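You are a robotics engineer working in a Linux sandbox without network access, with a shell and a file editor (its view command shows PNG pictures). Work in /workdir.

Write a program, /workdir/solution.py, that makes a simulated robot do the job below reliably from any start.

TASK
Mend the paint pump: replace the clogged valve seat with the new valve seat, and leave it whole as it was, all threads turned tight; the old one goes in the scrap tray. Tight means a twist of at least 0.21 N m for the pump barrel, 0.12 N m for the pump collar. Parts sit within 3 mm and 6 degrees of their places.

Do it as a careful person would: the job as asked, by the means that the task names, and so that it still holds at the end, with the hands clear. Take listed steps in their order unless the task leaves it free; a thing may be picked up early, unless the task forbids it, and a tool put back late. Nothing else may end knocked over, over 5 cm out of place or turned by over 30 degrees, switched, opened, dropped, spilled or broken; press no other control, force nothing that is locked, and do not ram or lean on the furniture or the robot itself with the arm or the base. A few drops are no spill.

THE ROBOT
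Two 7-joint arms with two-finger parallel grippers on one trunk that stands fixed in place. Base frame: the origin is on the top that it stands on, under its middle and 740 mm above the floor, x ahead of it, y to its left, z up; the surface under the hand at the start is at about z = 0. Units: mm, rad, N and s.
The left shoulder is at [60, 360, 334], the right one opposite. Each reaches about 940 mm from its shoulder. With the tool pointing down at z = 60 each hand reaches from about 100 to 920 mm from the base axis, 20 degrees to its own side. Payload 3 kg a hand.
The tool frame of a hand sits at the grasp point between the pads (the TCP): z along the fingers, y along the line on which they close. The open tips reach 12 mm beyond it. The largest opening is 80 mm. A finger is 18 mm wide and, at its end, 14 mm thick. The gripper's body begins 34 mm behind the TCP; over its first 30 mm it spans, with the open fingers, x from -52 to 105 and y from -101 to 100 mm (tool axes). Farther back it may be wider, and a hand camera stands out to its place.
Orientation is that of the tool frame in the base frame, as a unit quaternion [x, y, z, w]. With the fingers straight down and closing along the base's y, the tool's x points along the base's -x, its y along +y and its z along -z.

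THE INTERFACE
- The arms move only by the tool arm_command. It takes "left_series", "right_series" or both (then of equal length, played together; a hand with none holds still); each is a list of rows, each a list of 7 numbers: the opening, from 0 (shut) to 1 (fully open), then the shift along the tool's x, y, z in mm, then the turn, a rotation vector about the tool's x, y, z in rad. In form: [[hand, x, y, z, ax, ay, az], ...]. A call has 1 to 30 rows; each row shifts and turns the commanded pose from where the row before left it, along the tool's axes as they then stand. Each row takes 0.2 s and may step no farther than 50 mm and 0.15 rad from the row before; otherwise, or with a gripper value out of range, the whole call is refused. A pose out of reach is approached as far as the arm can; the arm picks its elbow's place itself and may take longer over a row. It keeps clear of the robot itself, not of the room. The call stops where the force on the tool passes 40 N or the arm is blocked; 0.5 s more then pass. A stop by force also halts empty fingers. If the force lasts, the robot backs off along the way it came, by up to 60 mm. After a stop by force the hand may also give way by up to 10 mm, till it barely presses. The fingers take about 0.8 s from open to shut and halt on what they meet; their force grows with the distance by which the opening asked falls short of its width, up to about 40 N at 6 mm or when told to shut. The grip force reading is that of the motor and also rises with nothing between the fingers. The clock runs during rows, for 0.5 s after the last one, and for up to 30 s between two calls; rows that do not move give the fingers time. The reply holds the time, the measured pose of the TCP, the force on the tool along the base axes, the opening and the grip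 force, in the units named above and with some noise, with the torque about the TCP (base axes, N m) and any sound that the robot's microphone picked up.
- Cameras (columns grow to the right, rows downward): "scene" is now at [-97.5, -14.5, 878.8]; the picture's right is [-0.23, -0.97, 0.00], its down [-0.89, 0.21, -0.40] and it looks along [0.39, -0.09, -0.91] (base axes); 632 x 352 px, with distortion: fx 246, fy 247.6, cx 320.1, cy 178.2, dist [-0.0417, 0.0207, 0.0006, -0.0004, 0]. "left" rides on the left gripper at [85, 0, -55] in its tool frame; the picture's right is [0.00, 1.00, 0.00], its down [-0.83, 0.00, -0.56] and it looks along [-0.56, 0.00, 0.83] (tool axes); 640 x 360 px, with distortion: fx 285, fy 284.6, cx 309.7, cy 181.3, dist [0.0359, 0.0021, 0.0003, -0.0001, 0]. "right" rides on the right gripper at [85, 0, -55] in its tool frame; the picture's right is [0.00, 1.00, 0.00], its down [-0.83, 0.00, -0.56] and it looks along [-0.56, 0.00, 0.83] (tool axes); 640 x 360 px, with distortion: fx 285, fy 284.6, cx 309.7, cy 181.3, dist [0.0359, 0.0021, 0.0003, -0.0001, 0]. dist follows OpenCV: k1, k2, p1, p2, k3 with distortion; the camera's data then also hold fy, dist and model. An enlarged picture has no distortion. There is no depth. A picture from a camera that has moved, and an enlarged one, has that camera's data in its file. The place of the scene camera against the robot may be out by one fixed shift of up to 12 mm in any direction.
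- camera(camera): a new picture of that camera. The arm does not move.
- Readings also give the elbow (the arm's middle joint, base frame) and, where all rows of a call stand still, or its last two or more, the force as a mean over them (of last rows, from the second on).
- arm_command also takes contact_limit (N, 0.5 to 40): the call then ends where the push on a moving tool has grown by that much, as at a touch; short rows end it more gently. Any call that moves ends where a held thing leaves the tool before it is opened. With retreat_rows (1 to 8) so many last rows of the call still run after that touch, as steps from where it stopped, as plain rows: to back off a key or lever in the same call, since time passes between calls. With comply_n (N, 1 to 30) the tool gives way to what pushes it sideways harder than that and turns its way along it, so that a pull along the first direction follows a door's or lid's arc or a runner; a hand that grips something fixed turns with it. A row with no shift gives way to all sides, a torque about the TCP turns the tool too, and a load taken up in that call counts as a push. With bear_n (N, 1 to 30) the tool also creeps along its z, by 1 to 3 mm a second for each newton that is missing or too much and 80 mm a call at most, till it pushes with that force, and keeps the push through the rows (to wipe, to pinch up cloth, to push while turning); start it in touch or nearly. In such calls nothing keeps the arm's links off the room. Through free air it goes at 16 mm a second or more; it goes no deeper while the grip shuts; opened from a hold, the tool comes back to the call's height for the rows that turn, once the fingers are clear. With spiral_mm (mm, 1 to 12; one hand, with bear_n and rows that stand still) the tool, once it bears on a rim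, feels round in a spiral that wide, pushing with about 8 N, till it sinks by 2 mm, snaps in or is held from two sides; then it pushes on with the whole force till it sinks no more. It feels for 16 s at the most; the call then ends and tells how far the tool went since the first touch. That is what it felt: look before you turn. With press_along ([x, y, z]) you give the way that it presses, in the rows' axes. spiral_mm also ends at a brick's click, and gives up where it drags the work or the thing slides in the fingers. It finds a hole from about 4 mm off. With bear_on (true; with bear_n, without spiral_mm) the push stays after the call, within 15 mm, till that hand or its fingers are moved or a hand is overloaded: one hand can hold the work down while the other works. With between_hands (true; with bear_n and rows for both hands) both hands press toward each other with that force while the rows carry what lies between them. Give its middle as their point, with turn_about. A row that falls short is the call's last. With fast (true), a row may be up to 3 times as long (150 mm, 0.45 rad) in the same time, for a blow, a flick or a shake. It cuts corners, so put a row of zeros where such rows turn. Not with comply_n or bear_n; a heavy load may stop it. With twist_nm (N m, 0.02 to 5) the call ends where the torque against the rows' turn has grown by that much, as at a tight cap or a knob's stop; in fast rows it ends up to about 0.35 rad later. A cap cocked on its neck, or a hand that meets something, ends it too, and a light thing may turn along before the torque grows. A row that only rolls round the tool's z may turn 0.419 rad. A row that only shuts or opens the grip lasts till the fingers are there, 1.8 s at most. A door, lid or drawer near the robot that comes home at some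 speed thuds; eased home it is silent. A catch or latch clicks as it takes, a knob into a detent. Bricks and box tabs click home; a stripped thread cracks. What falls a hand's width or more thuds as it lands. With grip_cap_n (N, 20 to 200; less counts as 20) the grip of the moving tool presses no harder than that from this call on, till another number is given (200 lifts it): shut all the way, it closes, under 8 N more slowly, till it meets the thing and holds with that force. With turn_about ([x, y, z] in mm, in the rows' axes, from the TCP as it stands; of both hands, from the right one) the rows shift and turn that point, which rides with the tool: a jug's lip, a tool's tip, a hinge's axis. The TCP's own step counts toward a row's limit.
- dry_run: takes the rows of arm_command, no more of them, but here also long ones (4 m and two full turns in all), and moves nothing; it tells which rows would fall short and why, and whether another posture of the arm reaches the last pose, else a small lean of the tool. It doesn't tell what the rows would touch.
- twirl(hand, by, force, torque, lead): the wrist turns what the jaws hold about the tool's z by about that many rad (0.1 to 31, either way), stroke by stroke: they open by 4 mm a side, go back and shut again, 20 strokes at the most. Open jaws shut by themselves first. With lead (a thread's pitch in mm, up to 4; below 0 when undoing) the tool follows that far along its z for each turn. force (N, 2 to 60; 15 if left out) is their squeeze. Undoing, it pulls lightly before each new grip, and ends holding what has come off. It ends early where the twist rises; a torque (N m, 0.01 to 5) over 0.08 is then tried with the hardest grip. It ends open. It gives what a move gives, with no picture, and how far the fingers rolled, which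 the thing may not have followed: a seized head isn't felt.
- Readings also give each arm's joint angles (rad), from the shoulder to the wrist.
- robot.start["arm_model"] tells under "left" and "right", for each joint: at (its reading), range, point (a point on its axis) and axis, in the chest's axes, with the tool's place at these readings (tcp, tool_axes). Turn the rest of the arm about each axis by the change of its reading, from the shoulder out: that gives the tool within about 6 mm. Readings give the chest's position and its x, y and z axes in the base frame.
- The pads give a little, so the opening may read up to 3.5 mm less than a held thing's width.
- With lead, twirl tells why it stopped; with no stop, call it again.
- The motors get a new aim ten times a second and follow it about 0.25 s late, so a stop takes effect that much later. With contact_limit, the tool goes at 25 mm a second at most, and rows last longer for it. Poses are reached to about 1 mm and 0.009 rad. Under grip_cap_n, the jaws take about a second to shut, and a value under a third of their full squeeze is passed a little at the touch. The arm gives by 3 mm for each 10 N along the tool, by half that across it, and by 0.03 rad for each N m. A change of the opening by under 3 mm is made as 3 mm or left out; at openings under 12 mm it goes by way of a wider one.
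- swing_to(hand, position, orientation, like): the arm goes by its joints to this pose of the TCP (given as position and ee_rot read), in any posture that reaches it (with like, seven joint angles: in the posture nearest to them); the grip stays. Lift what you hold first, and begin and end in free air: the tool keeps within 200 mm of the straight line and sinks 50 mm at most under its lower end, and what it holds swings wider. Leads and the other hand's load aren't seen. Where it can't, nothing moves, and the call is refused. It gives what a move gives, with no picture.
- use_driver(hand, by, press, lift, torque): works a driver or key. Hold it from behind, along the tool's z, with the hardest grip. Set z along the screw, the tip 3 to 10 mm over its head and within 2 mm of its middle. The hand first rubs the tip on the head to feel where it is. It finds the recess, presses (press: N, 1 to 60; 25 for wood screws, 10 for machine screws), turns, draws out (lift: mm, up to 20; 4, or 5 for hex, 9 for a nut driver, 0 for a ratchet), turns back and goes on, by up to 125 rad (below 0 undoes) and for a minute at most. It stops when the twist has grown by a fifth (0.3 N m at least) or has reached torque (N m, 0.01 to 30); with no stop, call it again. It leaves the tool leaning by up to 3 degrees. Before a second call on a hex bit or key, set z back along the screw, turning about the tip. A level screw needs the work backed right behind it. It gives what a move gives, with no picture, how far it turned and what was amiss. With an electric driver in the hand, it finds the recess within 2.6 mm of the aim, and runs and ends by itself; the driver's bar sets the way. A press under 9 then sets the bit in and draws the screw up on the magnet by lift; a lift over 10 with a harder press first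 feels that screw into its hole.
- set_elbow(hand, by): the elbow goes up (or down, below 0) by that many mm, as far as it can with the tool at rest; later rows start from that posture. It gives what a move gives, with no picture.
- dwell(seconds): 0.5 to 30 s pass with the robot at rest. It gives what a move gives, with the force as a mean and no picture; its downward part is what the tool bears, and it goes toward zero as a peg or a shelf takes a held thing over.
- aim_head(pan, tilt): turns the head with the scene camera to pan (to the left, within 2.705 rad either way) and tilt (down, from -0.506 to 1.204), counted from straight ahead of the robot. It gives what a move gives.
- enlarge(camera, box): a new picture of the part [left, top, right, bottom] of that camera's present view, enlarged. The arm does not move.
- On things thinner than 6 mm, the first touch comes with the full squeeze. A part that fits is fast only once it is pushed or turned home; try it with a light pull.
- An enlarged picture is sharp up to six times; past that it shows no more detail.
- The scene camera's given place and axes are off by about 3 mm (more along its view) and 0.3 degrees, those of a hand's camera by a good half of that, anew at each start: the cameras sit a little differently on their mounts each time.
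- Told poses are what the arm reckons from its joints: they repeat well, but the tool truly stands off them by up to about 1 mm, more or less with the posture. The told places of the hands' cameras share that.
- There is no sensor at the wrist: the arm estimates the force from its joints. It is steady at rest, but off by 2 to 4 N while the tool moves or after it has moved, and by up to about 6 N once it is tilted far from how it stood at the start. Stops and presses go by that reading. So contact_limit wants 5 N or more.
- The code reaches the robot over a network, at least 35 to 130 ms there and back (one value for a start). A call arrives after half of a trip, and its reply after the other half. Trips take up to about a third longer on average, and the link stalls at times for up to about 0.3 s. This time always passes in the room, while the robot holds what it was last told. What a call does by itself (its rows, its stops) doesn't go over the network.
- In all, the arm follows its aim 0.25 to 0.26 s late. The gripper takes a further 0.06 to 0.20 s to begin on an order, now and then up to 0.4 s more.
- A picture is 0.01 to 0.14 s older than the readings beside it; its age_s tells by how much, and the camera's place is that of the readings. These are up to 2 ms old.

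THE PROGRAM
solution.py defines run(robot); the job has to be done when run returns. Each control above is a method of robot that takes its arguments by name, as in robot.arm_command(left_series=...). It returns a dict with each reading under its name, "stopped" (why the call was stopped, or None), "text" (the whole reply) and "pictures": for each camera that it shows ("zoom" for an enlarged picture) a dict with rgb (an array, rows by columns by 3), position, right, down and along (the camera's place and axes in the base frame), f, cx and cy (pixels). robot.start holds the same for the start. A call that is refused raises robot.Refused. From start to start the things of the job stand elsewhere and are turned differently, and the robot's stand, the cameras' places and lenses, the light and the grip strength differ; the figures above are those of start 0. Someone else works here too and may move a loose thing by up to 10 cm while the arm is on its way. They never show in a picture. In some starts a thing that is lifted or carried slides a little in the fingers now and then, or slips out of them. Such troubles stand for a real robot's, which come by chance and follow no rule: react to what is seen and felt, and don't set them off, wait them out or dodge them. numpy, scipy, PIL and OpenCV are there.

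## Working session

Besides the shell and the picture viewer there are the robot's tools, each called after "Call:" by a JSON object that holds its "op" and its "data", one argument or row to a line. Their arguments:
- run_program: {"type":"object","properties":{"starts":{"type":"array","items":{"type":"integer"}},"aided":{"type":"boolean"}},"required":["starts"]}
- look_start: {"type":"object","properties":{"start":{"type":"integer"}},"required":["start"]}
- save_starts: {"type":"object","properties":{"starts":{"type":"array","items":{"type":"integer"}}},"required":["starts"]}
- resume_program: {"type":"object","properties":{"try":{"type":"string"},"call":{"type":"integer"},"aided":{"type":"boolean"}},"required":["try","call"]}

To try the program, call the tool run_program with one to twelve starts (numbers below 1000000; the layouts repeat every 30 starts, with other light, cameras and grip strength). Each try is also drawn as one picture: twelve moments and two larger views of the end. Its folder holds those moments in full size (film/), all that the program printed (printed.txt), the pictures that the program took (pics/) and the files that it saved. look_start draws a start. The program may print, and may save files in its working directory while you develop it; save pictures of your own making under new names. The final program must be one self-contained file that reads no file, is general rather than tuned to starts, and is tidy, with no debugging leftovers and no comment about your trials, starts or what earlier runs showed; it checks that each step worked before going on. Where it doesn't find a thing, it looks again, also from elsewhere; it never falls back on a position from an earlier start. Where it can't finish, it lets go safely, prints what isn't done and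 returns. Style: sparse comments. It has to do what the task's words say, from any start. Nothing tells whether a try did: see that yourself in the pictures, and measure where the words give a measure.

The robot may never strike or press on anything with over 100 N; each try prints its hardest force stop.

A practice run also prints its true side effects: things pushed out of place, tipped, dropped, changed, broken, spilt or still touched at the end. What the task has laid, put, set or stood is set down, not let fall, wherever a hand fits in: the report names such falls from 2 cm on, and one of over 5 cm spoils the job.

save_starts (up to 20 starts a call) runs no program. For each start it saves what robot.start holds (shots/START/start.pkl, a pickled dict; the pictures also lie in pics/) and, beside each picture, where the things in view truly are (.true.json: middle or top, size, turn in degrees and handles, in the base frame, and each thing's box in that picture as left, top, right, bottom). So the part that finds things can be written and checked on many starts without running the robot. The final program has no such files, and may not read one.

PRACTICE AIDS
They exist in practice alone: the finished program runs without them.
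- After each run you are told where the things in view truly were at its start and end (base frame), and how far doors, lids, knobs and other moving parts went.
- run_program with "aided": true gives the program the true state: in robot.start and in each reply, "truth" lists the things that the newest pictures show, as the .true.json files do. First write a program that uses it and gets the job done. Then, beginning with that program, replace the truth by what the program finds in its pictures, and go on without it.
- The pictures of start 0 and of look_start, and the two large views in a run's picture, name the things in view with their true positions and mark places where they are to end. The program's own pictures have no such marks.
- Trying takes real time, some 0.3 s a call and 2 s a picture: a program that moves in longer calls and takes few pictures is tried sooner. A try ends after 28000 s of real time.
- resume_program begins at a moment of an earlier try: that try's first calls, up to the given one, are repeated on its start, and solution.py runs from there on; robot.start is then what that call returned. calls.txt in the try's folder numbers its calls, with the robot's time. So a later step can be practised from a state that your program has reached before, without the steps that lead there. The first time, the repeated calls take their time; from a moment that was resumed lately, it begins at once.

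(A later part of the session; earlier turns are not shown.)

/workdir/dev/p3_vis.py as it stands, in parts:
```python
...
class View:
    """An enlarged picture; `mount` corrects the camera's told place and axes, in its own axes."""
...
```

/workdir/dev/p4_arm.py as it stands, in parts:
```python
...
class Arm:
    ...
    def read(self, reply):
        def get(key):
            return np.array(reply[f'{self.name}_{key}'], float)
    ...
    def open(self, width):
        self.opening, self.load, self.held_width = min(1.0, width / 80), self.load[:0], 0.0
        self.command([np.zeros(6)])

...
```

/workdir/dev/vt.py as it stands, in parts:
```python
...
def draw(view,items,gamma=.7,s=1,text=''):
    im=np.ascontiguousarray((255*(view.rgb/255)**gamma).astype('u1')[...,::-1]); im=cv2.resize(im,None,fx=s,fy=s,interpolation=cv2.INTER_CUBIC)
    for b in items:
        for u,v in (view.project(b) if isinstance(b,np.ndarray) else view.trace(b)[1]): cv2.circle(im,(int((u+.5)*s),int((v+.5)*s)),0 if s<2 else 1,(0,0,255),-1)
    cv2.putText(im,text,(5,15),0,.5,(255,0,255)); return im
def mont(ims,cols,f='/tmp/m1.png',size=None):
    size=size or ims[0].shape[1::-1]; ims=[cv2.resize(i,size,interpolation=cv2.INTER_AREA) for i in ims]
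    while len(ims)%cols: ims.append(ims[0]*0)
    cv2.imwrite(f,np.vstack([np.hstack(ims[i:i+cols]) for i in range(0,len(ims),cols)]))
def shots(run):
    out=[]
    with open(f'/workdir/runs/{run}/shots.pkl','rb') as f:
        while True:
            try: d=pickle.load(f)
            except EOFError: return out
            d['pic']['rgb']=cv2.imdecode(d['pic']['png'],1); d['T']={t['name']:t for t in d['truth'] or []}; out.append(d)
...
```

```bash
cd /workdir && cat dev/vt.py dev/fake.py dev/fake_hooks.py dev/lg.sh dev/lf.sh; ls runs | tail -30; nproc; free -g
```

```text
import os,pickle,glob,json,sys,time
exec(''.join(open(f'/workdir/dev/{n}.py').read() for n in ('p1_geo','p2_shape','p3_vis','p4_arm','p5_find') if os.path.exists(f'/workdir/dev/{n}.py')))
np.set_printoptions(precision=2,suppress=True,linewidth=200)
Z6=np.zeros(6)
def loadpic(f):
    c=json.load(open(f[:-3]+'json')); c['rgb']=cv2.imread(f)[...,::-1]; return c
def draw(view,items,gamma=.7,s=1,text=''):
    im=np.ascontiguousarray((255*(view.rgb/255)**gamma).astype('u1')[...,::-1]); im=cv2.resize(im,None,fx=s,fy=s,interpolation=cv2.INTER_CUBIC)
    for b in items:
        for u,v in (view.project(b) if isinstance(b,np.ndarray) else view.trace(b)[1]): cv2.circle(im,(int((u+.5)*s),int((v+.5)*s)),0 if s<2 else 1,(0,0,255),-1)
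    cv2.putText(im,text,(5,15),0,.5,(255,0,255)); return im
def mont(ims,cols,f='/tmp/m1.png',size=None):
    size=size or ims[0].shape[1::-1]; ims=[cv2.resize(i,size,interpolation=cv2.INTER_AREA) for i in ims]
    while len(ims)%cols: ims.append(ims[0]*0)
    cv2.imwrite(f,np.vstack([np.hstack(ims[i:i+cols]) for i in range(0,len(ims),cols)]))
def shots(run):
    out=[]
    with open(f'/workdir/runs/{run}/shots.pkl','rb') as f:
        while True:
            try: d=pickle.load(f)
            except EOFError: return out
            d['pic']['rgb']=cv2.imdecode(d['pic']['png'],1); d['T']={t['name']:t for t in d['truth'] or []}; out.append(d)
def audit(pairs,reach=0.8,name=''):
    """per rim / flank residuals (mm): dr, dz"""
    D={}
    for view,b in pairs:
        local,px,n=view.trace(b)
        if not len(local): continue
        r=np.hypot(local[:,0],local[:,1]); rims={tuple(v) for v in np.vstack(b.solid.profiles).round(3)}
        sc=np.array([view.scale(p) for p in local@b.axes.T+b.foot]); off,w=view.edges(px,n,np.clip(reach*np.median(sc),2,14))
        J=[((view.project((local+d*.01)@b.axes.T+b.foot)-px)*n).sum(1)*100 for d in (local*[1,1,0]/r[:,None],UP)]
        for i in range(len(local)):
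            k=(round(r[i],3),round(local[i,2],3))
            if k not in rims: k=('flank',int(np.searchsorted(np.unique(np.vstack(b.solid.profiles)[:,1]),local[i,2])),round(r[i]))
            D.setdefault(k,[]).append((J[0][i]/sc[i],J[1][i]/sc[i],off[i]/sc[i],w[i]))
    print(name)
    for k in sorted(D,key=lambda k:(k[0]=='flank',k[1])):
        a=np.array(D[k]); x=np.zeros(2)
        if len(a)<15: continue
        for it in range(20):
            w=a[:,3]/(1+((a[:,2]-a[:,:2]@x)/(.5 if it<8 else .15))**2)**2; x=np.linalg.solve(a[:,:2].T*w@a[:,:2]+.3*np.eye(2),a[:,:2].T*w@a[:,2])
        e=a[:,2]-a[:,:2]@x; print('  ',*k,f'n={len(a)} trust={a[:,3].mean():.2f} dr={x[0]:.2f} dz={x[1]:.2f} inl={(a[:,3]*(abs(e)<.2)).sum()/a[:,3].sum():.2f}')
import re
def mounts(run):
    L=open(f'/workdir/runs/{run}/log.txt').read(); M={}
    for c in ('left','right'):
        m=re.search(r'cal %s \[(.*?)\] \[(.*?)\]'%c,L)
        if m: M[c]=np.r_[np.fromstring(m[1],sep=' '),np.fromstring(m[2],sep=' ')/1000]
    m=re.search(r'scene mount \[(.*?)\]',L); M['scene']=np.fromstring(m[1],sep=' ') if m else Z6
    return M
def toolof(view,n,cam):
    st=pickle.load(open(f'/workdir/shots/{n}/start.pkl','rb')); v0=View(st['pictures'][cam]); R=Rotation.from_quat(st[cam+'_ee_rot']).as_matrix()
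    A=view.told_axes@(R.T@v0.told_axes).T; return view.told-A@(R.T@(v0.told-st[cam+'_position'])),A
def crop(view,items,point,r=22,out=420,text='',col=(0,0,255)):
    c=view.project(point); k=out/(2*r*view.scale(point)); Mx=np.array([[k,0,out/2-k*c[0]],[0,k,out/2-k*c[1]]])
    im=cv2.warpAffine(np.ascontiguousarray((255*(view.rgb/255)**.65).astype('u1')[...,::-1]),Mx,(out,out),flags=cv2.INTER_CUBIC)
    for b,cc in zip(items,(col,(0,255,0),(255,255,0))):
        for u,v in (view.project(b) if isinstance(b,np.ndarray) else view.trace(b)[1])@Mx[:,:2].T+Mx[:,2]: cv2.circle(im,(int(round(u)),int(round(v))),1,cc,-1)
    cv2.putText(im,text,(5,15),0,.45,(255,0,255)); return im
def finger_plane(view,p,A,w):
    face=np.c_[np.full(1,0),np.zeros((1,2))]
    ys,zs=np.meshgrid(np.arange(3,17,.2)+w/2,np.arange(-2,11,1.0)); pts=np.stack([9+0*ys,ys,zs],-1)
    g=view.soft.mean(2); ds=np.arange(-5,5,.05); sc=[]
    if not view.shows(view.project(p+(pts*[1,-1,1]).reshape(-1,3)@A.T)).all(): return None
    for d in ds:
        a,b=(np.diff(view.sample(g,p+(pts*[1,k,1]+[0,d,0])@A.T),axis=1) for k in (1,-1))
        sc.append((a*b).sum()/np.sqrt((a*a).sum()*(b*b).sum()))
    return round(ds[np.argmax(sc)],2),round(max(sc),2)
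"""Kinematic stand-in with stubbed vision, to catch crashes and planning failures. usage: fake.py starts..."""
import pickle,json,sys,numpy as np,time,importlib.util,os,traceback
from scipy.spatial.transform import Rotation as Rot
from multiprocessing import Pool
spec=importlib.util.spec_from_file_location('sol','/workdir/solution.py'); S=importlib.util.module_from_spec(spec); spec.loader.exec_module(S)
class Fake:
    class Refused(Exception): pass
    def __init__(s,n):
        s.start=pickle.load(open(f'/workdir/shots/{n}/start.pkl','rb')); s.T={t['name']:t for c in ('left','right','scene') for t in json.load(open(f'/workdir/shots/{n}/pics/000_{c}.true.json'))['things']}
        s.r=dict(s.start); s.r['text']=''; s.n=0; s.A={}; s.A={k:S.Arm(s,k) for k in ('left','right')}; s.rise=0; s.w={}
    def arm_command(s,**kw):
        for side in ('left','right'):
          if side+'_series' not in kw: continue
          rows=kw[side+'_series']; a=s.A[side]; assert len(rows)<=30
          p,R,q=a.p,a.axes,a.joints; s0=a.pose[3]
          for w in rows:
            assert np.linalg.norm(w[1:4])<=50 and np.linalg.norm(w[4:])<=.15,w
            p=p+R@np.array(w[1:4]); R=R@Rot.from_rotvec(w[4:]).as_matrix()
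            s.r.update({side+'_position':p.tolist(),side+'_ee_rot':Rot.from_matrix(R).as_quat().tolist()}); a.read(s.r)
            q2=a.solve(a.pose,q,0)
            if q2 is None: print('no ik',side,a.pose)
            else: q=q2
            if not w[0] and s.w.get(side)==38 and S.norm((p-s.job.tub.foot)[:2])<8 and p[2]<215: s.rise=float(np.clip(s.rise+S.wrap(a.pose[3]-s0)*3/S.TAU,0,9.5))
            s0=a.pose[3]
          if rows[-1][0]: s.w.pop(side,0)
          elif side not in s.w: s.w[side]=min((S.norm(t.body.at(t.waist)-p),t.width) for t in s.job.parts if t.body)[1]
          s.r.update({side+'_grip_width':s.w.get(side,rows[-1][0]*80),side+'_joint angles':q.tolist()}); a.read(s.r)
        s.n+=1; s.r['time_s']+=.2*len(rows)+.6
        return dict(s.r)
    def pic(s,camera):
        p=dict(s.start['pictures'][camera])
        if camera in s.A:
            a=s.A[camera]; L=a.lens; p.update(position=a.p+a.axes@L.eye,right=a.axes@L.axes[:,0],down=a.axes@L.axes[:,1],along=a.axes@L.axes[:,2])
        return p
    def camera(s,camera): return dict(pictures={camera:s.pic(camera)})
    def enlarge(s,camera,box): return dict(pictures={'zoom':s.pic(camera)})
    def aim_head(s,**kw): return dict(s.r)
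    def dwell(s,**kw): s.r['time_s']+=.6; return dict(s.r)
def one(n):
    os.makedirs(f'/tmp/fake/{n}',exist_ok=True); os.chdir(f'/tmp/fake/{n}')
    for f in ('log.txt','shots.pkl'):
        if os.path.exists(f): os.remove(f)
    f=Fake(n); t=time.time(); T=f.T
    S.LOG.shot=lambda *a:None
    S.find_tub=lambda v:S.at_height((T.get('paint tub') or T['pump barrel'])['centre'],0)
    hl=np.radians(T['leaflet']['yaw']+90); S.find_leaflet=lambda v:(S.at_height(T['leaflet']['centre'],0)-96.5*S.toward(hl),hl)
    tr=T.get('pump scrap') or T['scrap tray']; S.find_tray=lambda v:(S.at_height(tr.get('centre') or tr['top'],0),np.radians(tr['yaw']))
    S.nozzle_heading=lambda v,h:getattr(f.job,'nozzle',None) or -np.pi/2
    S.fit=lambda scene,spread,r=0:(list(scene(np.zeros(len(spread)))),np.zeros(len(spread)))[1]
    S.View.match=lambda v,b,shifts=np.zeros((1,3)),slack=0:.8-.001*np.linalg.norm(shifts,axis=1)-.01*abs(np.sin(S.lean(b.axes)))
    S.Job.likeness=lambda j,v,p,b:.8
    exec(open('/workdir/dev/fake_hooks.py').read(),dict(S=S,f=f,T=T,np=np))
    try: f.job=S.Job(f); f.job.run(); out='ok'
    except Exception as e: out='ERR '+' | '.join(l.strip() for l in traceback.format_exc().split('\n')[-12:] if l.strip() and not set(l.strip())<=set('~^'))[-200:]
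    return f"{n} {out} calls {f.n} sim {f.r['time_s']:.0f} cpu {time.time()-t:.0f} "+' '.join(l[12:].strip()[:110] for l in open('log.txt') if 'PLAN' in l)
if __name__=='__main__':
    with Pool(min(os.cpu_count(),10),maxtasksperchild=1) as P:
        for o in P.imap(one,map(int,sys.argv[1:])): print(o,flush=True)
def search(j,part,near):
    c=T['valve seat']['centre'] if 'valve seat' in T else [300,-100,0]; part.body=S.Body(part.solid,S.at_height(c,0)); part.fitted=False
S.Job.search=search
_sb=S.Job.sight_barrel
def sb(j,arm): _sb(j,arm); return f.rise
S.Job.sight_barrel=sb
S.Job.lower=lambda j,arm,level,force=6:(arm.nudge(S.UP*(level-S.in_room(j.held,arm.p,arm.axes).foot[2])),0)[1]
#!/bin/bash
# lg.sh run [from-pattern] [lines]  (no arm steps)
grep -v " \. [lr] n=" /workdir/runs/$1/log.txt | grep -v " shot " | sed 's/np.float64//g; s/  */ /g; s/pump //g; s/paint //g; s/\.0\b//g' | sed -n "/${2:-.}/,\$p" | head -${3:-400} | cut -c1-${W:-170}
#!/bin/bash
# lf.sh run t0 t1 (all lines in a time span)
awk -v a=$2 -v b=$3 '$1+0>=a && $1+0<=b' /workdir/runs/$1/log.txt | sed 's/np.float64//g; s/  */ /g; s/pump //g; s/paint //g; s/\.0\b//g' | cut -c1-${W:-190}
013_start7
013_start8
014_start0
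015_start0
016_start0
017_start0
018_start11
018_start15
018_start19
018_start30
018_start35
018_start37
018_start38
018_start60
018_start65
018_start67
018_start68
018_start9
020_start1
021_start0
022_start0
023_start0
023_start3
024_start0
025_start0
025_start2
025_start3
025_start7
026_start2
027_start2
2
               total        used        free      shared  buff/cache   available
Mem:               3           0           3           0           0           3
Swap:              0           0           0
```

```bash
cd /workdir && dev/lg.sh 025_start3 . 200
```

```text
 32.8 cal left [-0.18 -0.66 -1.83] [-1.3 -4.73 4.25] [349.6 150.75 0. ] [(0.78), (0.8), (0.74), (0.73)]
 32.8 fingers left 0.8999999999999861 0.6227916
 60.9 cal right [-1.03 0.68 -1.36] [-3.91 5.02 -3.59] [349.69 149.94 0. ] [(0.75), (0.75), (0.79), (0.82)]
 60.9 fingers right 0.2999999999999883 0.81434643
 71.4 scene mount [-1.77 -5.96 -9.99 -0. -0. 0. ] nozzle -1.5681853071795864
 71.4 leaflet (array([513.5, 73.5, 0. ]), (-0.05999999999999949)) tray (array([158., 0., 0.]), (0.8))
 71.4 identify new seat [(0, (0.81)), (180, (0.77)), (112, (0.53)), (58, (0.52))]
 71.4 found new seat [414.72 16.06 0. ] [('valve seat', [416, 18, 10], 115, 0)]
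 71.4 strokes [(13.4, 'l', -80, 70), (13, 'l', -110, 40)]
 71.4 parking [440. 300. 0.] 70
 82.1 tub [349.67 151.18] 0.94 [('tub', [350, 150, 72], -90, 0)]
 82.1 barrel [-0.02 -0.13 0.28] [0.05 0.11] 0.79 [('barrel', [350, 150, 178], -90, 0), ('head', [350, 129, 270], -90, 0)]
 225.4 tub [349.23 151.59] 0.93 [('tub', [350, 150, 72], -89, 0)]
 225.4 barrel [-0.22 0.12 9.04] [-0.14 0.17] 0.75 [('barrel', [350, 150, 187], 29, 0), ('head', [350, 130, 270], -89, 0)]
 242.7 pull 3.4000431013058687 -2.5 True
 245.6 cap [ 2.77 -0.38 2.04] 0.93 [('barrel', [350, 153, 267], 178, 1), ('head', [351, 132, 334], -90, 1)]
 249.9 cap [ 3.16 -0.59 2.33] 0.93 [('barrel', [440, 302, 87], 178, 1), ('head', [440, 281, 153], -90, 1)]
 255.5 cap [ 2.91 -0.31 2.01] 0.92 [('barrel', [441, 301, 46], 178, 1), ('head', [441, 281, 113], -90, 1)]
 259.5 parked [438.66 300.86 0. ] 0.69 [('barrel', [440, 301, 46], 177, 0), ('head', [440, 280, 112], -91, 0)]
 259.5 PLAN cag l [75. 0.]
 265.7 tub [348.86 151.21] 0.73 [('tub', [350, 150, 72], -89, 0)]
 265.7 take cage [348.89 152.54 147. ] 0.85 0.6
 271.8 gripped [-0.1 0.21 0. ] 0.55
 277.6 held cage [-0.19 -0.22 0.62] tilt -0.6 [0.58 0.73 0.68]
 282 set down cage 0.8
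 285.1 PLAN pop l [75. 0.]
 287.4 tub [348.81 151. ] 0.73 [('tub', [350, 150, 72], -89, 0)]
 287.4 take poppet [348.74 151.92 150. ] 0.87 0.87
 293.1 gripped [-0.84 0.21 -0. ] 0.78
 297.9 held poppet [ 0.27 0.01 -0.25] tilt 1.3 [0.56 0.72 0.66]
 302.3 set down poppet 0.1
 304.8 PLAN old l [60. 0.]
 307.4 tub [348.73 150.93] 0.75 [('tub', [350, 150, 72], -89, 0)]
 307.4 take old seat [348.55 151.61 136. ] 0.66 0.66
 315 gripped [-1.09 0.08 0.01] 0.52
 323.1 held old seat [-1.56 -0.15 0.02] tilt 0.1 [0.2 0.45 0.6 ]
 327.7 set down old seat 0.1
 330.2 PLAN new l [120. -9.]
 339.8 take new seat [415.49 18.44 0. ] 0.74 0.74
 345.5 gripped [-0.56 -0.83 0.08] 0.64
 359.7 held new seat [-1.81 0.54 0.59] tilt -0.9 [0.68 0.74 0.8 ]
 362.3 held new seat [0.31 0.25 0.56] tilt 1.5 [0.81 0.87 0.82]
 362.3 tub [348.87 151.04] 0.59 [('tub', [350, 150, 72], -89, 0)]
 369.4 insert new seat 1 [ -0.03 0.01 136.97]
 371.9 tub [348.74 151.29] 0.74 [('tub', [350, 150, 72], -89, 0)]
 371.9 after [0.08 0.31 0. ] 0.7868746253491449
 371.9 PLAN pop l [60. 0.]
 375.7 take poppet [311.16 112.08 124. ] 0.79 0.79
 383.2 gripped [-0.13 0.34 -0. ] 0.8
 387.8 held poppet [0. 0. 0.] tilt -0 [0.8 0.74 0.72]
 390.2 held poppet [0. 0. 0.] tilt 0 [0.75 0.73 0.7 ]
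 390.2 tub [349.08 151.11] 0.7 [('tub', [350, 150, 72], -89, 0)]
 397.2 insert poppet 0 [ -0.5 0.15 150.01]
 399.5 tub [348.99 151.16] 0.78 [('tub', [350, 150, 72], -89, 0)]
 399.5 after [-0.28 -0.14 0. ] 0.904117196725515
 399.5 PLAN cag l [60. 0.]
 402.9 take cage [387.23 190.12 124. ] 0.87 0.58
 409.1 gripped [-0.54 0.17 0. ] 0.72
 414.3 held cage [-0.16 -0.19 0.27] tilt -0.4 [0.67 0.71 0.66]
 416.9 held cage [0. 0. 0.] tilt 0 [0.71 0.67 0.63]
 416.9 tub [349.11 151.05] 0.77 [('tub', [350, 150, 72], -89, 0)]
 429.8 insert cage 1.6 [ 0.57 1.03 148.59]
 433.3 tub [348.66 151.44] 0.78 [('tub', [350, 150, 72], -89, 0)]
 433.3 after [0.67 0.81 0. ] 0.8770576054474675
 437.1 tub [349.17 151.56] 0.78 [('tub', [350, 150, 72], -89, 0)]
 442.5 parked [438.35 301.45 0. ] 0.68 [('barrel', [440, 301, 46], 177, 0), ('head', [440, 280, 112], -91, 0)]
 447.4 cap [ 0.73 -0.05 0.82] 0.93 [('barrel', [440, 301, 46], 177, 0), ('head', [439, 280, 112], -92, 0)]
 454.1 cap [ 0.85 -0.12 0.94] 0.92 [('barrel', [350, 152, 275], 177, 0), ('head', [350, 131, 341], -92, 0)]
 474.8 barrel set on 9.10755200629518
 479.4 stroke 0 [('barrel', [349, 151, 186], 27, 0), ('tub', [349, 150, 72], -89, 0), ('head', [349, 130, 270], -92, 0)]
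 498 stroke 1 [('barrel', [349, 151, 185], -124, 0), ('tub', [349, 151, 72], -90, 0), ('head', [349, 130, 270], -92, 0)]
 505.8 tub [349.04 152.01] 0.88 [('tub', [349, 151, 72], -90, 0)]
 505.8 barrel [-0.15 0.05 6.03] [-0.25 -0.25] 0.82 [('barrel', [349, 151, 185], -124, 0), ('head', [349, 130, 270], -92, 0)]
 515.2 stroke 2 [('barrel', [349, 151, 183], 86, 0), ('tub', [349, 151, 72], -90, 0), ('head', [349, 130, 270], -92, 0)]
 529.8 stroke 3 [('barrel', [349, 151, 182], -64, 0), ('tub', [349, 151, 72], -90, 0), ('head', [349, 130, 270], -92, 0)]
 537.5 tub [348.94 152.04] 0.94 [('tub', [349, 151, 72], -90, 0)]
 537.5 barrel [-0.04 0.13 4.65] [0.17 0.37] 0.8 [('barrel', [349, 151, 182], -64, 0), ('head', [349, 130, 270], -92, 0)]
 547.6 stroke 4 [('barrel', [349, 151, 181], 146, 0), ('tub', [349, 151, 72], -90, 0), ('head', [349, 130, 270], -92, 0)]
 564.6 stroke 5 [('barrel', [349, 151, 180], -4, 0), ('tub', [349, 151, 72], -90, 0), ('head', [349, 130, 270], -92, 0)]
 572.4 tub [348.83 152.22] 0.93 [('tub', [349, 151, 72], -90, 0)]
 572.4 barrel [-0.08 -0.01 1.98] [0.21 0.4 ] 0.8 [('barrel', [349, 151, 180], -4, 0), ('head', [349, 130, 270], -92, 0)]
 584.3 stroke 6 [('barrel', [349, 151, 179], -154, 0), ('tub', [349, 151, 72], -90, 0), ('head', [349, 130, 270], -92, 0)]
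 602.7 stroke 7 [('barrel', [348, 146, 178], 136, 0), ('tub', [348, 146, 72], -130, 0), ('head', [335, 131, 270], -130, 0)]
 610.3 tub [347.67 147.87] 0.96 [('tub', [348, 146, 72], -130, 0)]
 610.3 barrel [ 0.08 -0.1 0.04] [-0. -0.19] 0.8 [('barrel', [348, 146, 178], 136, 0), ('head', [335, 131, 270], -130, 0)]
```

```bash
cd /workdir && ls runs/025_start3 runs/025_start3/film; cat runs/025_start3/*.txt | grep -v "^ *[0-9]" | head -40
```

```text
runs/025_start3:
calls.txt
film
film.png
log.txt
pics
printed.txt
shots.pkl
solution.py

runs/025_start3/film:
00_0s.png
01_24s.png
02_52s.png
03_91s.png
04_118s.png
05_152s.png
06_192s.png
07_242s.png
08_301s.png
09_421s.png
10_521s.png
11_616s.png
```

```bash
cd /workdir && cat > /tmp/v1.py <<'E'
exec(open('/workdir/dev/vt.py').read())
ims=[]
for run in ('025_start0','025_start2','025_start3','025_start7'):
    S=shots(run); print(run,len(S),[ (i,s['tag']) for i,s in enumerate(S)][-12:])
    s=[s for s in S if s['tag']=='wide'][-1]; ims.append(draw(View(s['pic']),[]))
    print(ims[-1].shape)
mont(ims,2)
E
rm -f /tmp/m1.png; python3 /tmp/v1.py; grep -n "twirl\|torque" dev/a1.py | head -20
```

```text
025_start0 67 [(55, 'stroke'), (56, 'stroke'), (57, 'barrel'), (58, 'stroke'), (59, 'stroke'), (60, 'barrel'), (61, 'stroke'), (62, 'stroke'), (63, 'barrel'), (64, 'stroke'), (65, 'stroke'), (66, 'barrel')]
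(351, 632, 3)
025_start2 43 [(31, 'cap'), (32, 'parked'), (33, 'take cage'), (34, 'gripped cage'), (35, 'carried cage'), (36, 'take poppet'), (37, 'gripped poppet'), (38, 'carried poppet'), (39, 'take old seat'), (40, 'gripped old seat'), (41, 'carried old seat'), (42, 'take new seat')]
(351, 632, 3)
025_start3 63 [(51, 'stroke'), (52, 'stroke'), (53, 'barrel'), (54, 'stroke'), (55, 'stroke'), (56, 'barrel'), (57, 'stroke'), (58, 'stroke'), (59, 'barrel'), (60, 'stroke'), (61, 'stroke'), (62, 'barrel')]
(351, 632, 3)
025_start7 41 [(29, 'take old seat'), (30, 'take old seat'), (31, 'search old seat'), (32, 'take old seat'), (33, 'take old seat'), (34, 'search old seat'), (35, 'take old seat'), (36, 'take old seat'), (37, 'take old seat'), (38, 'take old seat'), (39, 'take old seat'), (40, 'search old seat')]
(351, 632, 3)
61:        s.w=r[s.side+'_grip_width']; s.f=np.array(r[s.side+'_force']); s.t=np.array(r[s.side+'_ft_torque']); s.q=np.array(r[s.side+'_joint angles'])
244:    def screw(s,n,torque):
257:        a.take(s.robot.twirl(hand='right',by=6.,force=30,torque=torque,lead=3)); a.sync(); a.show('twirl'); a.g=a.w/80
```

View /tmp/m1.png

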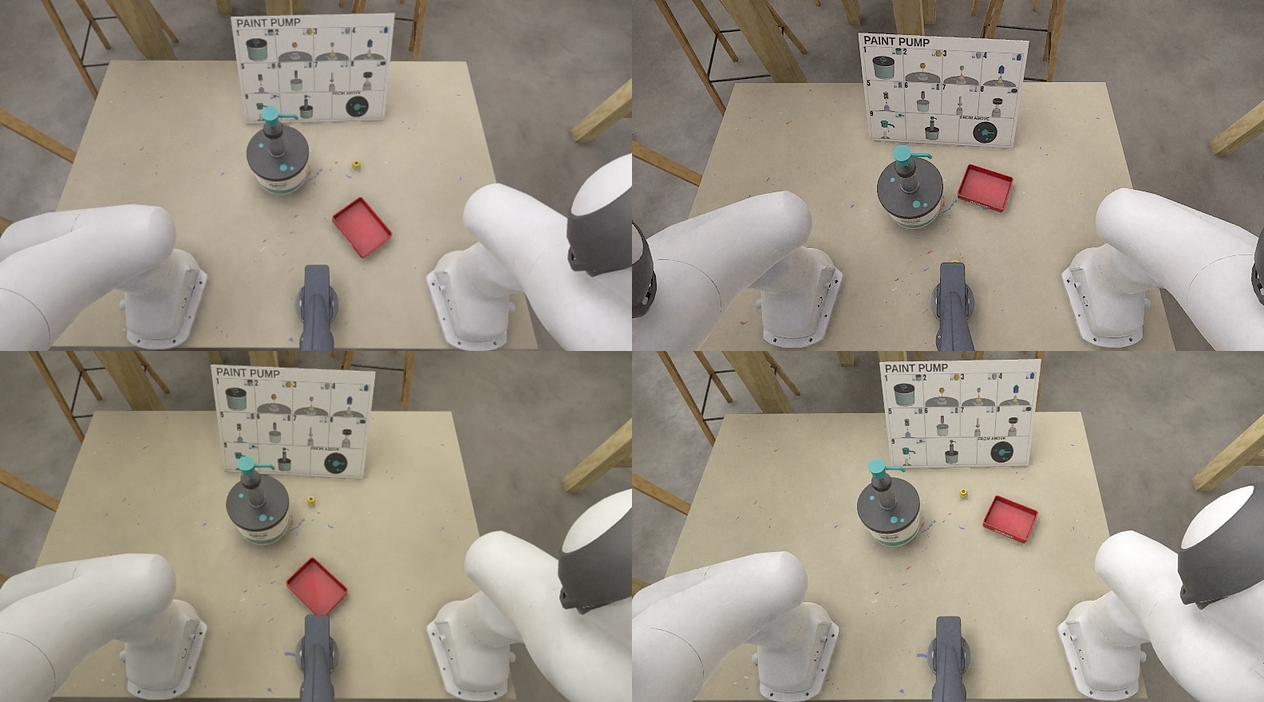

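```bash
cd /workdir && cat > /tmp/v1.py <<'E'
exec(open('/workdir/dev/vt.py').read())
ims=[]
S=shots('025_start3')
for i in (53,62): ims.append(draw(View(S[i]['pic']),[]))
S=shots('025_start7'); print([(i,s['tag']) for i,s in enumerate(S)])
for s in S:
    if s['tag']=='barrel': ims.append(draw(View(s['pic']),[])); break
ims.append(draw(View(S[2]['pic']),[]))
ims.append(draw(View(S[30]['pic']),[]))
S=shots('023_start0'); print([(i,s['tag']) for i,s in enumerate(S)][-12:])
S3=shots('023_start3'); print([(i,s['tag']) for i,s in enumerate(S3)][-12:])
ims.append(draw(View(S3[-1]['pic']),[]))
mont(ims,2)
E
rm -f /tmp/m1.png; python3 /tmp/v1.py; grep -n "screw(" dev/a1.py; grep -h -i "twirl" runs/013_start*/log.txt runs/018_start9/log.txt | cut -c1-260 | head
```

```text
[(0, 'wide'), (1, 'wide'), (2, 'cal'), (3, 'cal'), (4, 'cal'), (5, 'cal'), (6, 'cal'), (7, 'cal'), (8, 'cal'), (9, 'cal'), (10, 'cal'), (11, 'cal'), (12, 'wide'), (13, 'wide'), (14, 'wide'), (15, 'search new seat'), (16, 'search new seat'), (17, 'barrel'), (18, 'barrel'), (19, 'cap'), (20, 'cap'), (21, 'cap'), (22, 'parked'), (23, 'take cage'), (24, 'gripped cage'), (25, 'carried cage'), (26, 'take poppet'), (27, 'gripped poppet'), (28, 'carried poppet'), (29, 'take old seat'), (30, 'take old seat'), (31, 'search old seat'), (32, 'take old seat'), (33, 'take old seat'), (34, 'search old seat'), (35, 'take old seat'), (36, 'take old seat'), (37, 'take old seat'), (38, 'take old seat'), (39, 'take old seat'), (40, 'search old seat')]
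[(42, 'take cage'), (43, 'gripped cage'), (44, 'over cage'), (45, 'over cage'), (46, 'over cage'), (47, 'over cage'), (48, 'over cage'), (49, 'over cage'), (50, 'over cage'), (51, 'over cage'), (52, 'over cage'), (53, 'over cage')]
[(40, 'take cage'), (41, 'gripped cage'), (42, 'over cage'), (43, 'over cage'), (44, 'over cage'), (45, 'over cage'), (46, 'over cage'), (47, 'over cage'), (48, 'over cage'), (49, 'over cage'), (50, 'over cage'), (51, 'over cage')]
227:    def unscrew(s,n,strokes):
244:    def screw(s,n,torque):
283:            if n in ('collar','barrel'): s.unscrew(n,4 if n=='collar' else 6)
291:            if n in ('collar','barrel'): s.screw(n,0.3 if n=='barrel' else 0.18)
[twirl] t=398.9 p=[351.2 100.2 201.5] yaw=106.0 z=[-0.1  0.5] w=58.6 f=[-0.3  0.5  0.3] tz=0.03 q3=0.49 ['fingers rolled: 6.004', 'strokes: 4']
[twirl] t=524.1 p=[351.1  99.6 233.8] yaw=105.8 z=[-0.1  0.1] w=64.8 f=[ 0.8  1.2 -0.3] tz=-0.11 q3=0.50 ['fingers rolled: 6.004', 'strokes: 4']
[twirl] t=396.6 p=[349.4  99.3 204.3] yaw=4.6 z=[-0.1 -0.1] w=58.6 f=[-1.6 -1.  -1.7] tz=0.06 q3=0.04 ['fingers rolled: 1.117', 'strokes: 3', 'stopped: the twist at the wrist rose to the torque asked for']
[twirl] t=418.9 p=[349.2 100.1 204.1] yaw=61.5 z=[0. 0.] w=58.6 f=[-1.5  0.  -2.9] tz=-0.08 q3=0.18 ['fingers rolled: 1.501', 'strokes: 3', 'stopped: the twist at the wrist rose to the torque asked for']
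[twirl] t=519.4 p=[349.9  99.9 234.2] yaw=105.5 z=[-0.6 -0.2] w=64.3 f=[-1.3 -1.1 -0.5] tz=-0.33 q3=0.41 ['fingers rolled: 6.004', 'strokes: 4']
```

View /tmp/m1.png

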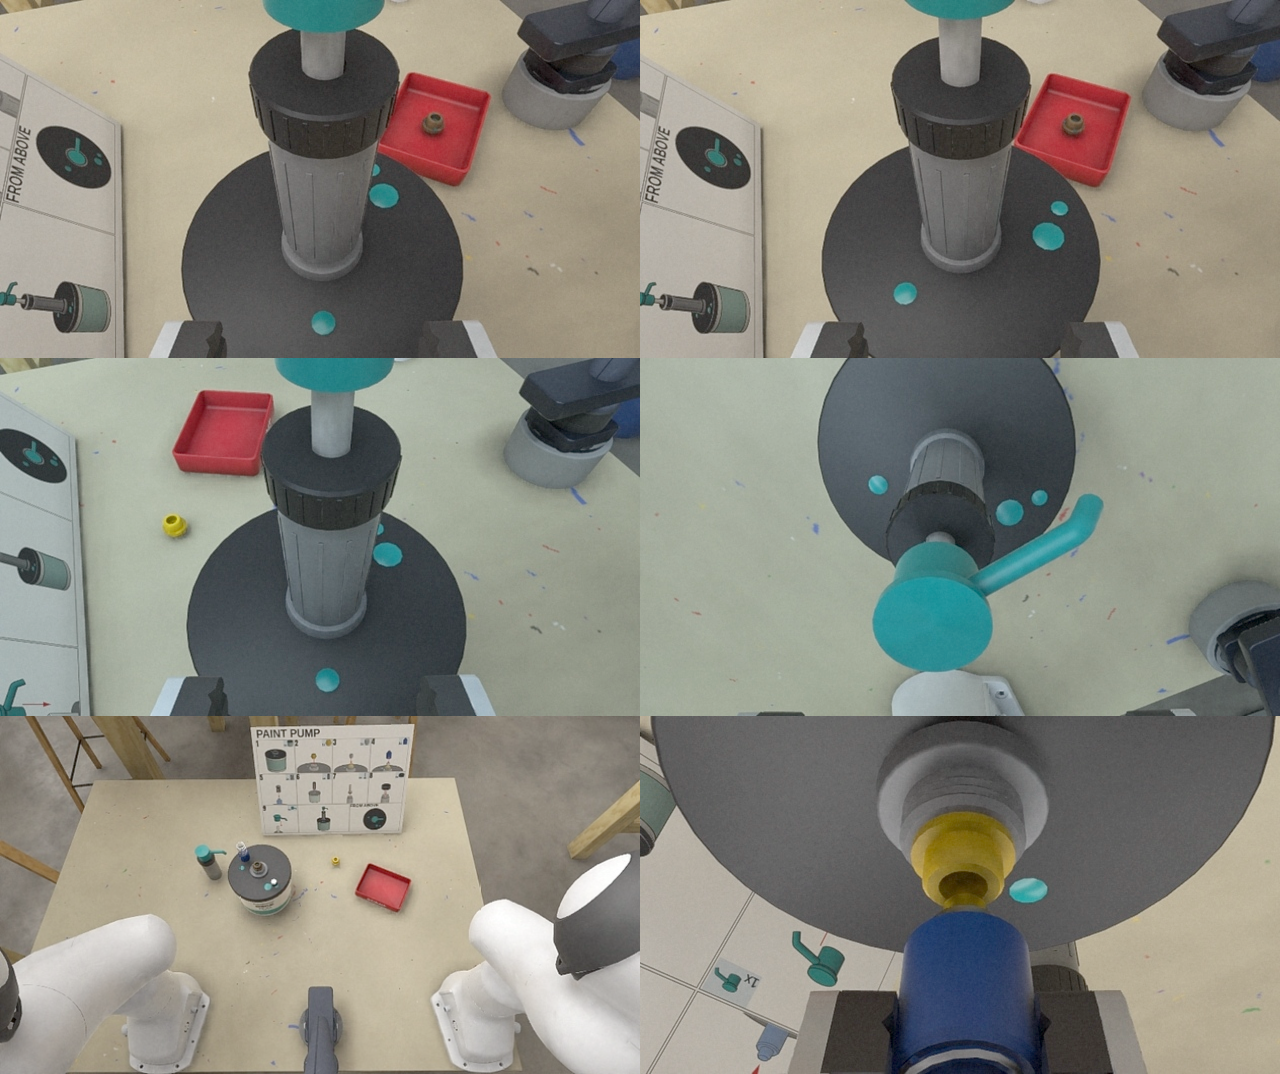

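```bash
cd /workdir && cat > /tmp/v1.py <<'E'
exec(open('/workdir/dev/vt.py').read())
ims=[]
S=shots('025_start3')
for s in S:
    if s['tag'] in('take poppet','take cage'): ims.append(draw(View(s['pic']),[],text=s['tag']))
S=shots('018_start9'); print([(i,s['tag'],s['cam']) for i,s in enumerate(S) if 'spring' in s['tag']])
for s in S:
    if 'spring' in s['tag']: ims.append(draw(View(s['pic']),[],text=s['tag']))
mont(ims[:12],3,size=(480,270))
E
rm -f /tmp/m1.png; python3 /tmp/v1.py; python3 - <<'E'
import json
for n in range(20):
    T={t['name']:t for c in ('left','right','scene') for t in json.load(open(f'/workdir/shots/{n}/pics/000_{c}.true.json'))['things']}
    g=lambda k:(T[k].get('centre') or T[k].get('top'))[:2] if k in T else None
    print(n,g('paint tub'),g('valve seat'),g('pump scrap') or g('scrap tray'),g('leaflet'),end=' | ')
E
```

```text
0 [350.0, 100.0] [371.0, -109.0] [188.0, -114.0] [615.0, 11.0] | 1 None [119.0, -14.0] [180.0, -144.0] [589.0, -190.0] | 2 None None [291.0, -91.0] [531.0, 25.0] | 3 [350.0, 150.0] [416.0, 18.0] [161.0, 1.0] [604.0, 67.0] | 4 [300.0, 150.0] [331.0, 19.0] [245.0, -118.0] [499.0, -31.0] | 5 [350.0, 100.0] [466.0, -21.0] [176.0, -73.0] [630.0, -155.0] | 6 None [169.0, 157.0] [174.0, -61.0] [562.0, -113.0] | 7 None [446.0, -45.0] [358.0, -174.0] [639.0, -36.0] | 8 None [272.0, -28.0] [330.0, -179.0] [612.0, -47.0] | 9 [350.0, 100.0] [243.0, -29.0] [289.0, -176.0] [582.0, -235.0] | 10 None [116.0, -48.0] [186.0, -194.0] [451.0, -212.0] | 11 None [302.0, -81.0] [104.0, -114.0] [572.0, -69.0] | 12 [300.0, 150.0] [180.0, -14.0] [175.0, -167.0] [532.0, -7.0] | 13 None [213.0, 39.0] [148.0, -90.0] [602.0, -3.0] | 14 [300.0, 150.0] [169.0, 149.0] [136.0, -111.0] [509.0, -181.0] | 15 None [245.0, -48.0] [358.0, -179.0] [616.0, -71.0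] | 16 None [134.0, -16.0] [216.0, -154.0] [461.0, -194.0] | 17 [300.0, 150.0] [344.0, -12.0] [328.0, -185.0] [555.0, 61.0] | 18 [300.0, 150.0] [318.0, 24.0] [165.0, -95.0] [557.0, -15.0] | 19 [350.0, 150.0] [202.0, -108.0] [336.0, -103.0] [590.0, -70.0] | Traceback (most recent call last):
  File "/tmp/v1.py", line 6, in <module>
    S=shots('018_start9'); print([(i,s['tag'],s['cam']) for i,s in enumerate(S) if 'spring' in s['tag']])
  File "<string>", line 22, in shots
TypeError: list indices must be integers or slices, not str
```

View /tmp/m1.png

```text
The path /tmp/m1.png does not exist. Please provide a valid path.
```

```bash
cd /workdir && ls runs/018_start9/pics | head -5; python3 - <<'E'
import pickle
D=pickle.load(open('/workdir/runs/018_start9/shots.pkl','rb'))
print(len(D),D[0].keys()); print([(i,d.get('tag'),d.get('cam')) for i,d in enumerate(D) if 'spring' in str(d.get('tag'))]); d=D[5]; print({k:type(v) for k,v in d.items()}); print(d['pic'].keys() if 'pic' in d else '')
E
```

```text
000_left.json
000_left.png
000_right.json
000_right.png
000_scene.json
40 dict_keys(['tag', 'pic', 'truth', 'p', 'R', 'w', 'P'])
[(4, 'stack spring', None), (20, 'loose spring', None), (21, 'gripped spring', None), (22, 'over spring', None), (23, 'after spring', None)]
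{'tag': <class 'str'>, 'pic': <class 'dict'>, 'truth': <class 'list'>, 'p': <class 'numpy.ndarray'>, 'R': <class 'numpy.ndarray'>, 'w': <class 'float'>, 'P': <class 'numpy.ndarray'>}
dict_keys(['position', 'right', 'down', 'along', 'f', 'cx', 'cy', 'age_s', 'rgb'])
```

```bash
cd /workdir && cat > /tmp/v1.py <<'E'
exec(open('/workdir/dev/vt.py').read())
ims=[]
S=shots('025_start3')
for s in S:
    if s['tag'] in('take poppet','take cage'): ims.append(draw(View(s['pic']),[],text=s['tag']))
D=pickle.load(open('/workdir/runs/018_start9/shots.pkl','rb'))
for s in D:
    if 'spring' in s['tag']:
        p=s['pic']; 
        if p['rgb'].ndim<3: p['rgb']=cv2.imdecode(p['rgb'],1)
        ims.append(draw(View(p),[],text=s['tag']))
mont(ims[:9],3,size=(480,270))
E
rm -f /tmp/m1.png; python3 /tmp/v1.py
```

```text
(no output)
```

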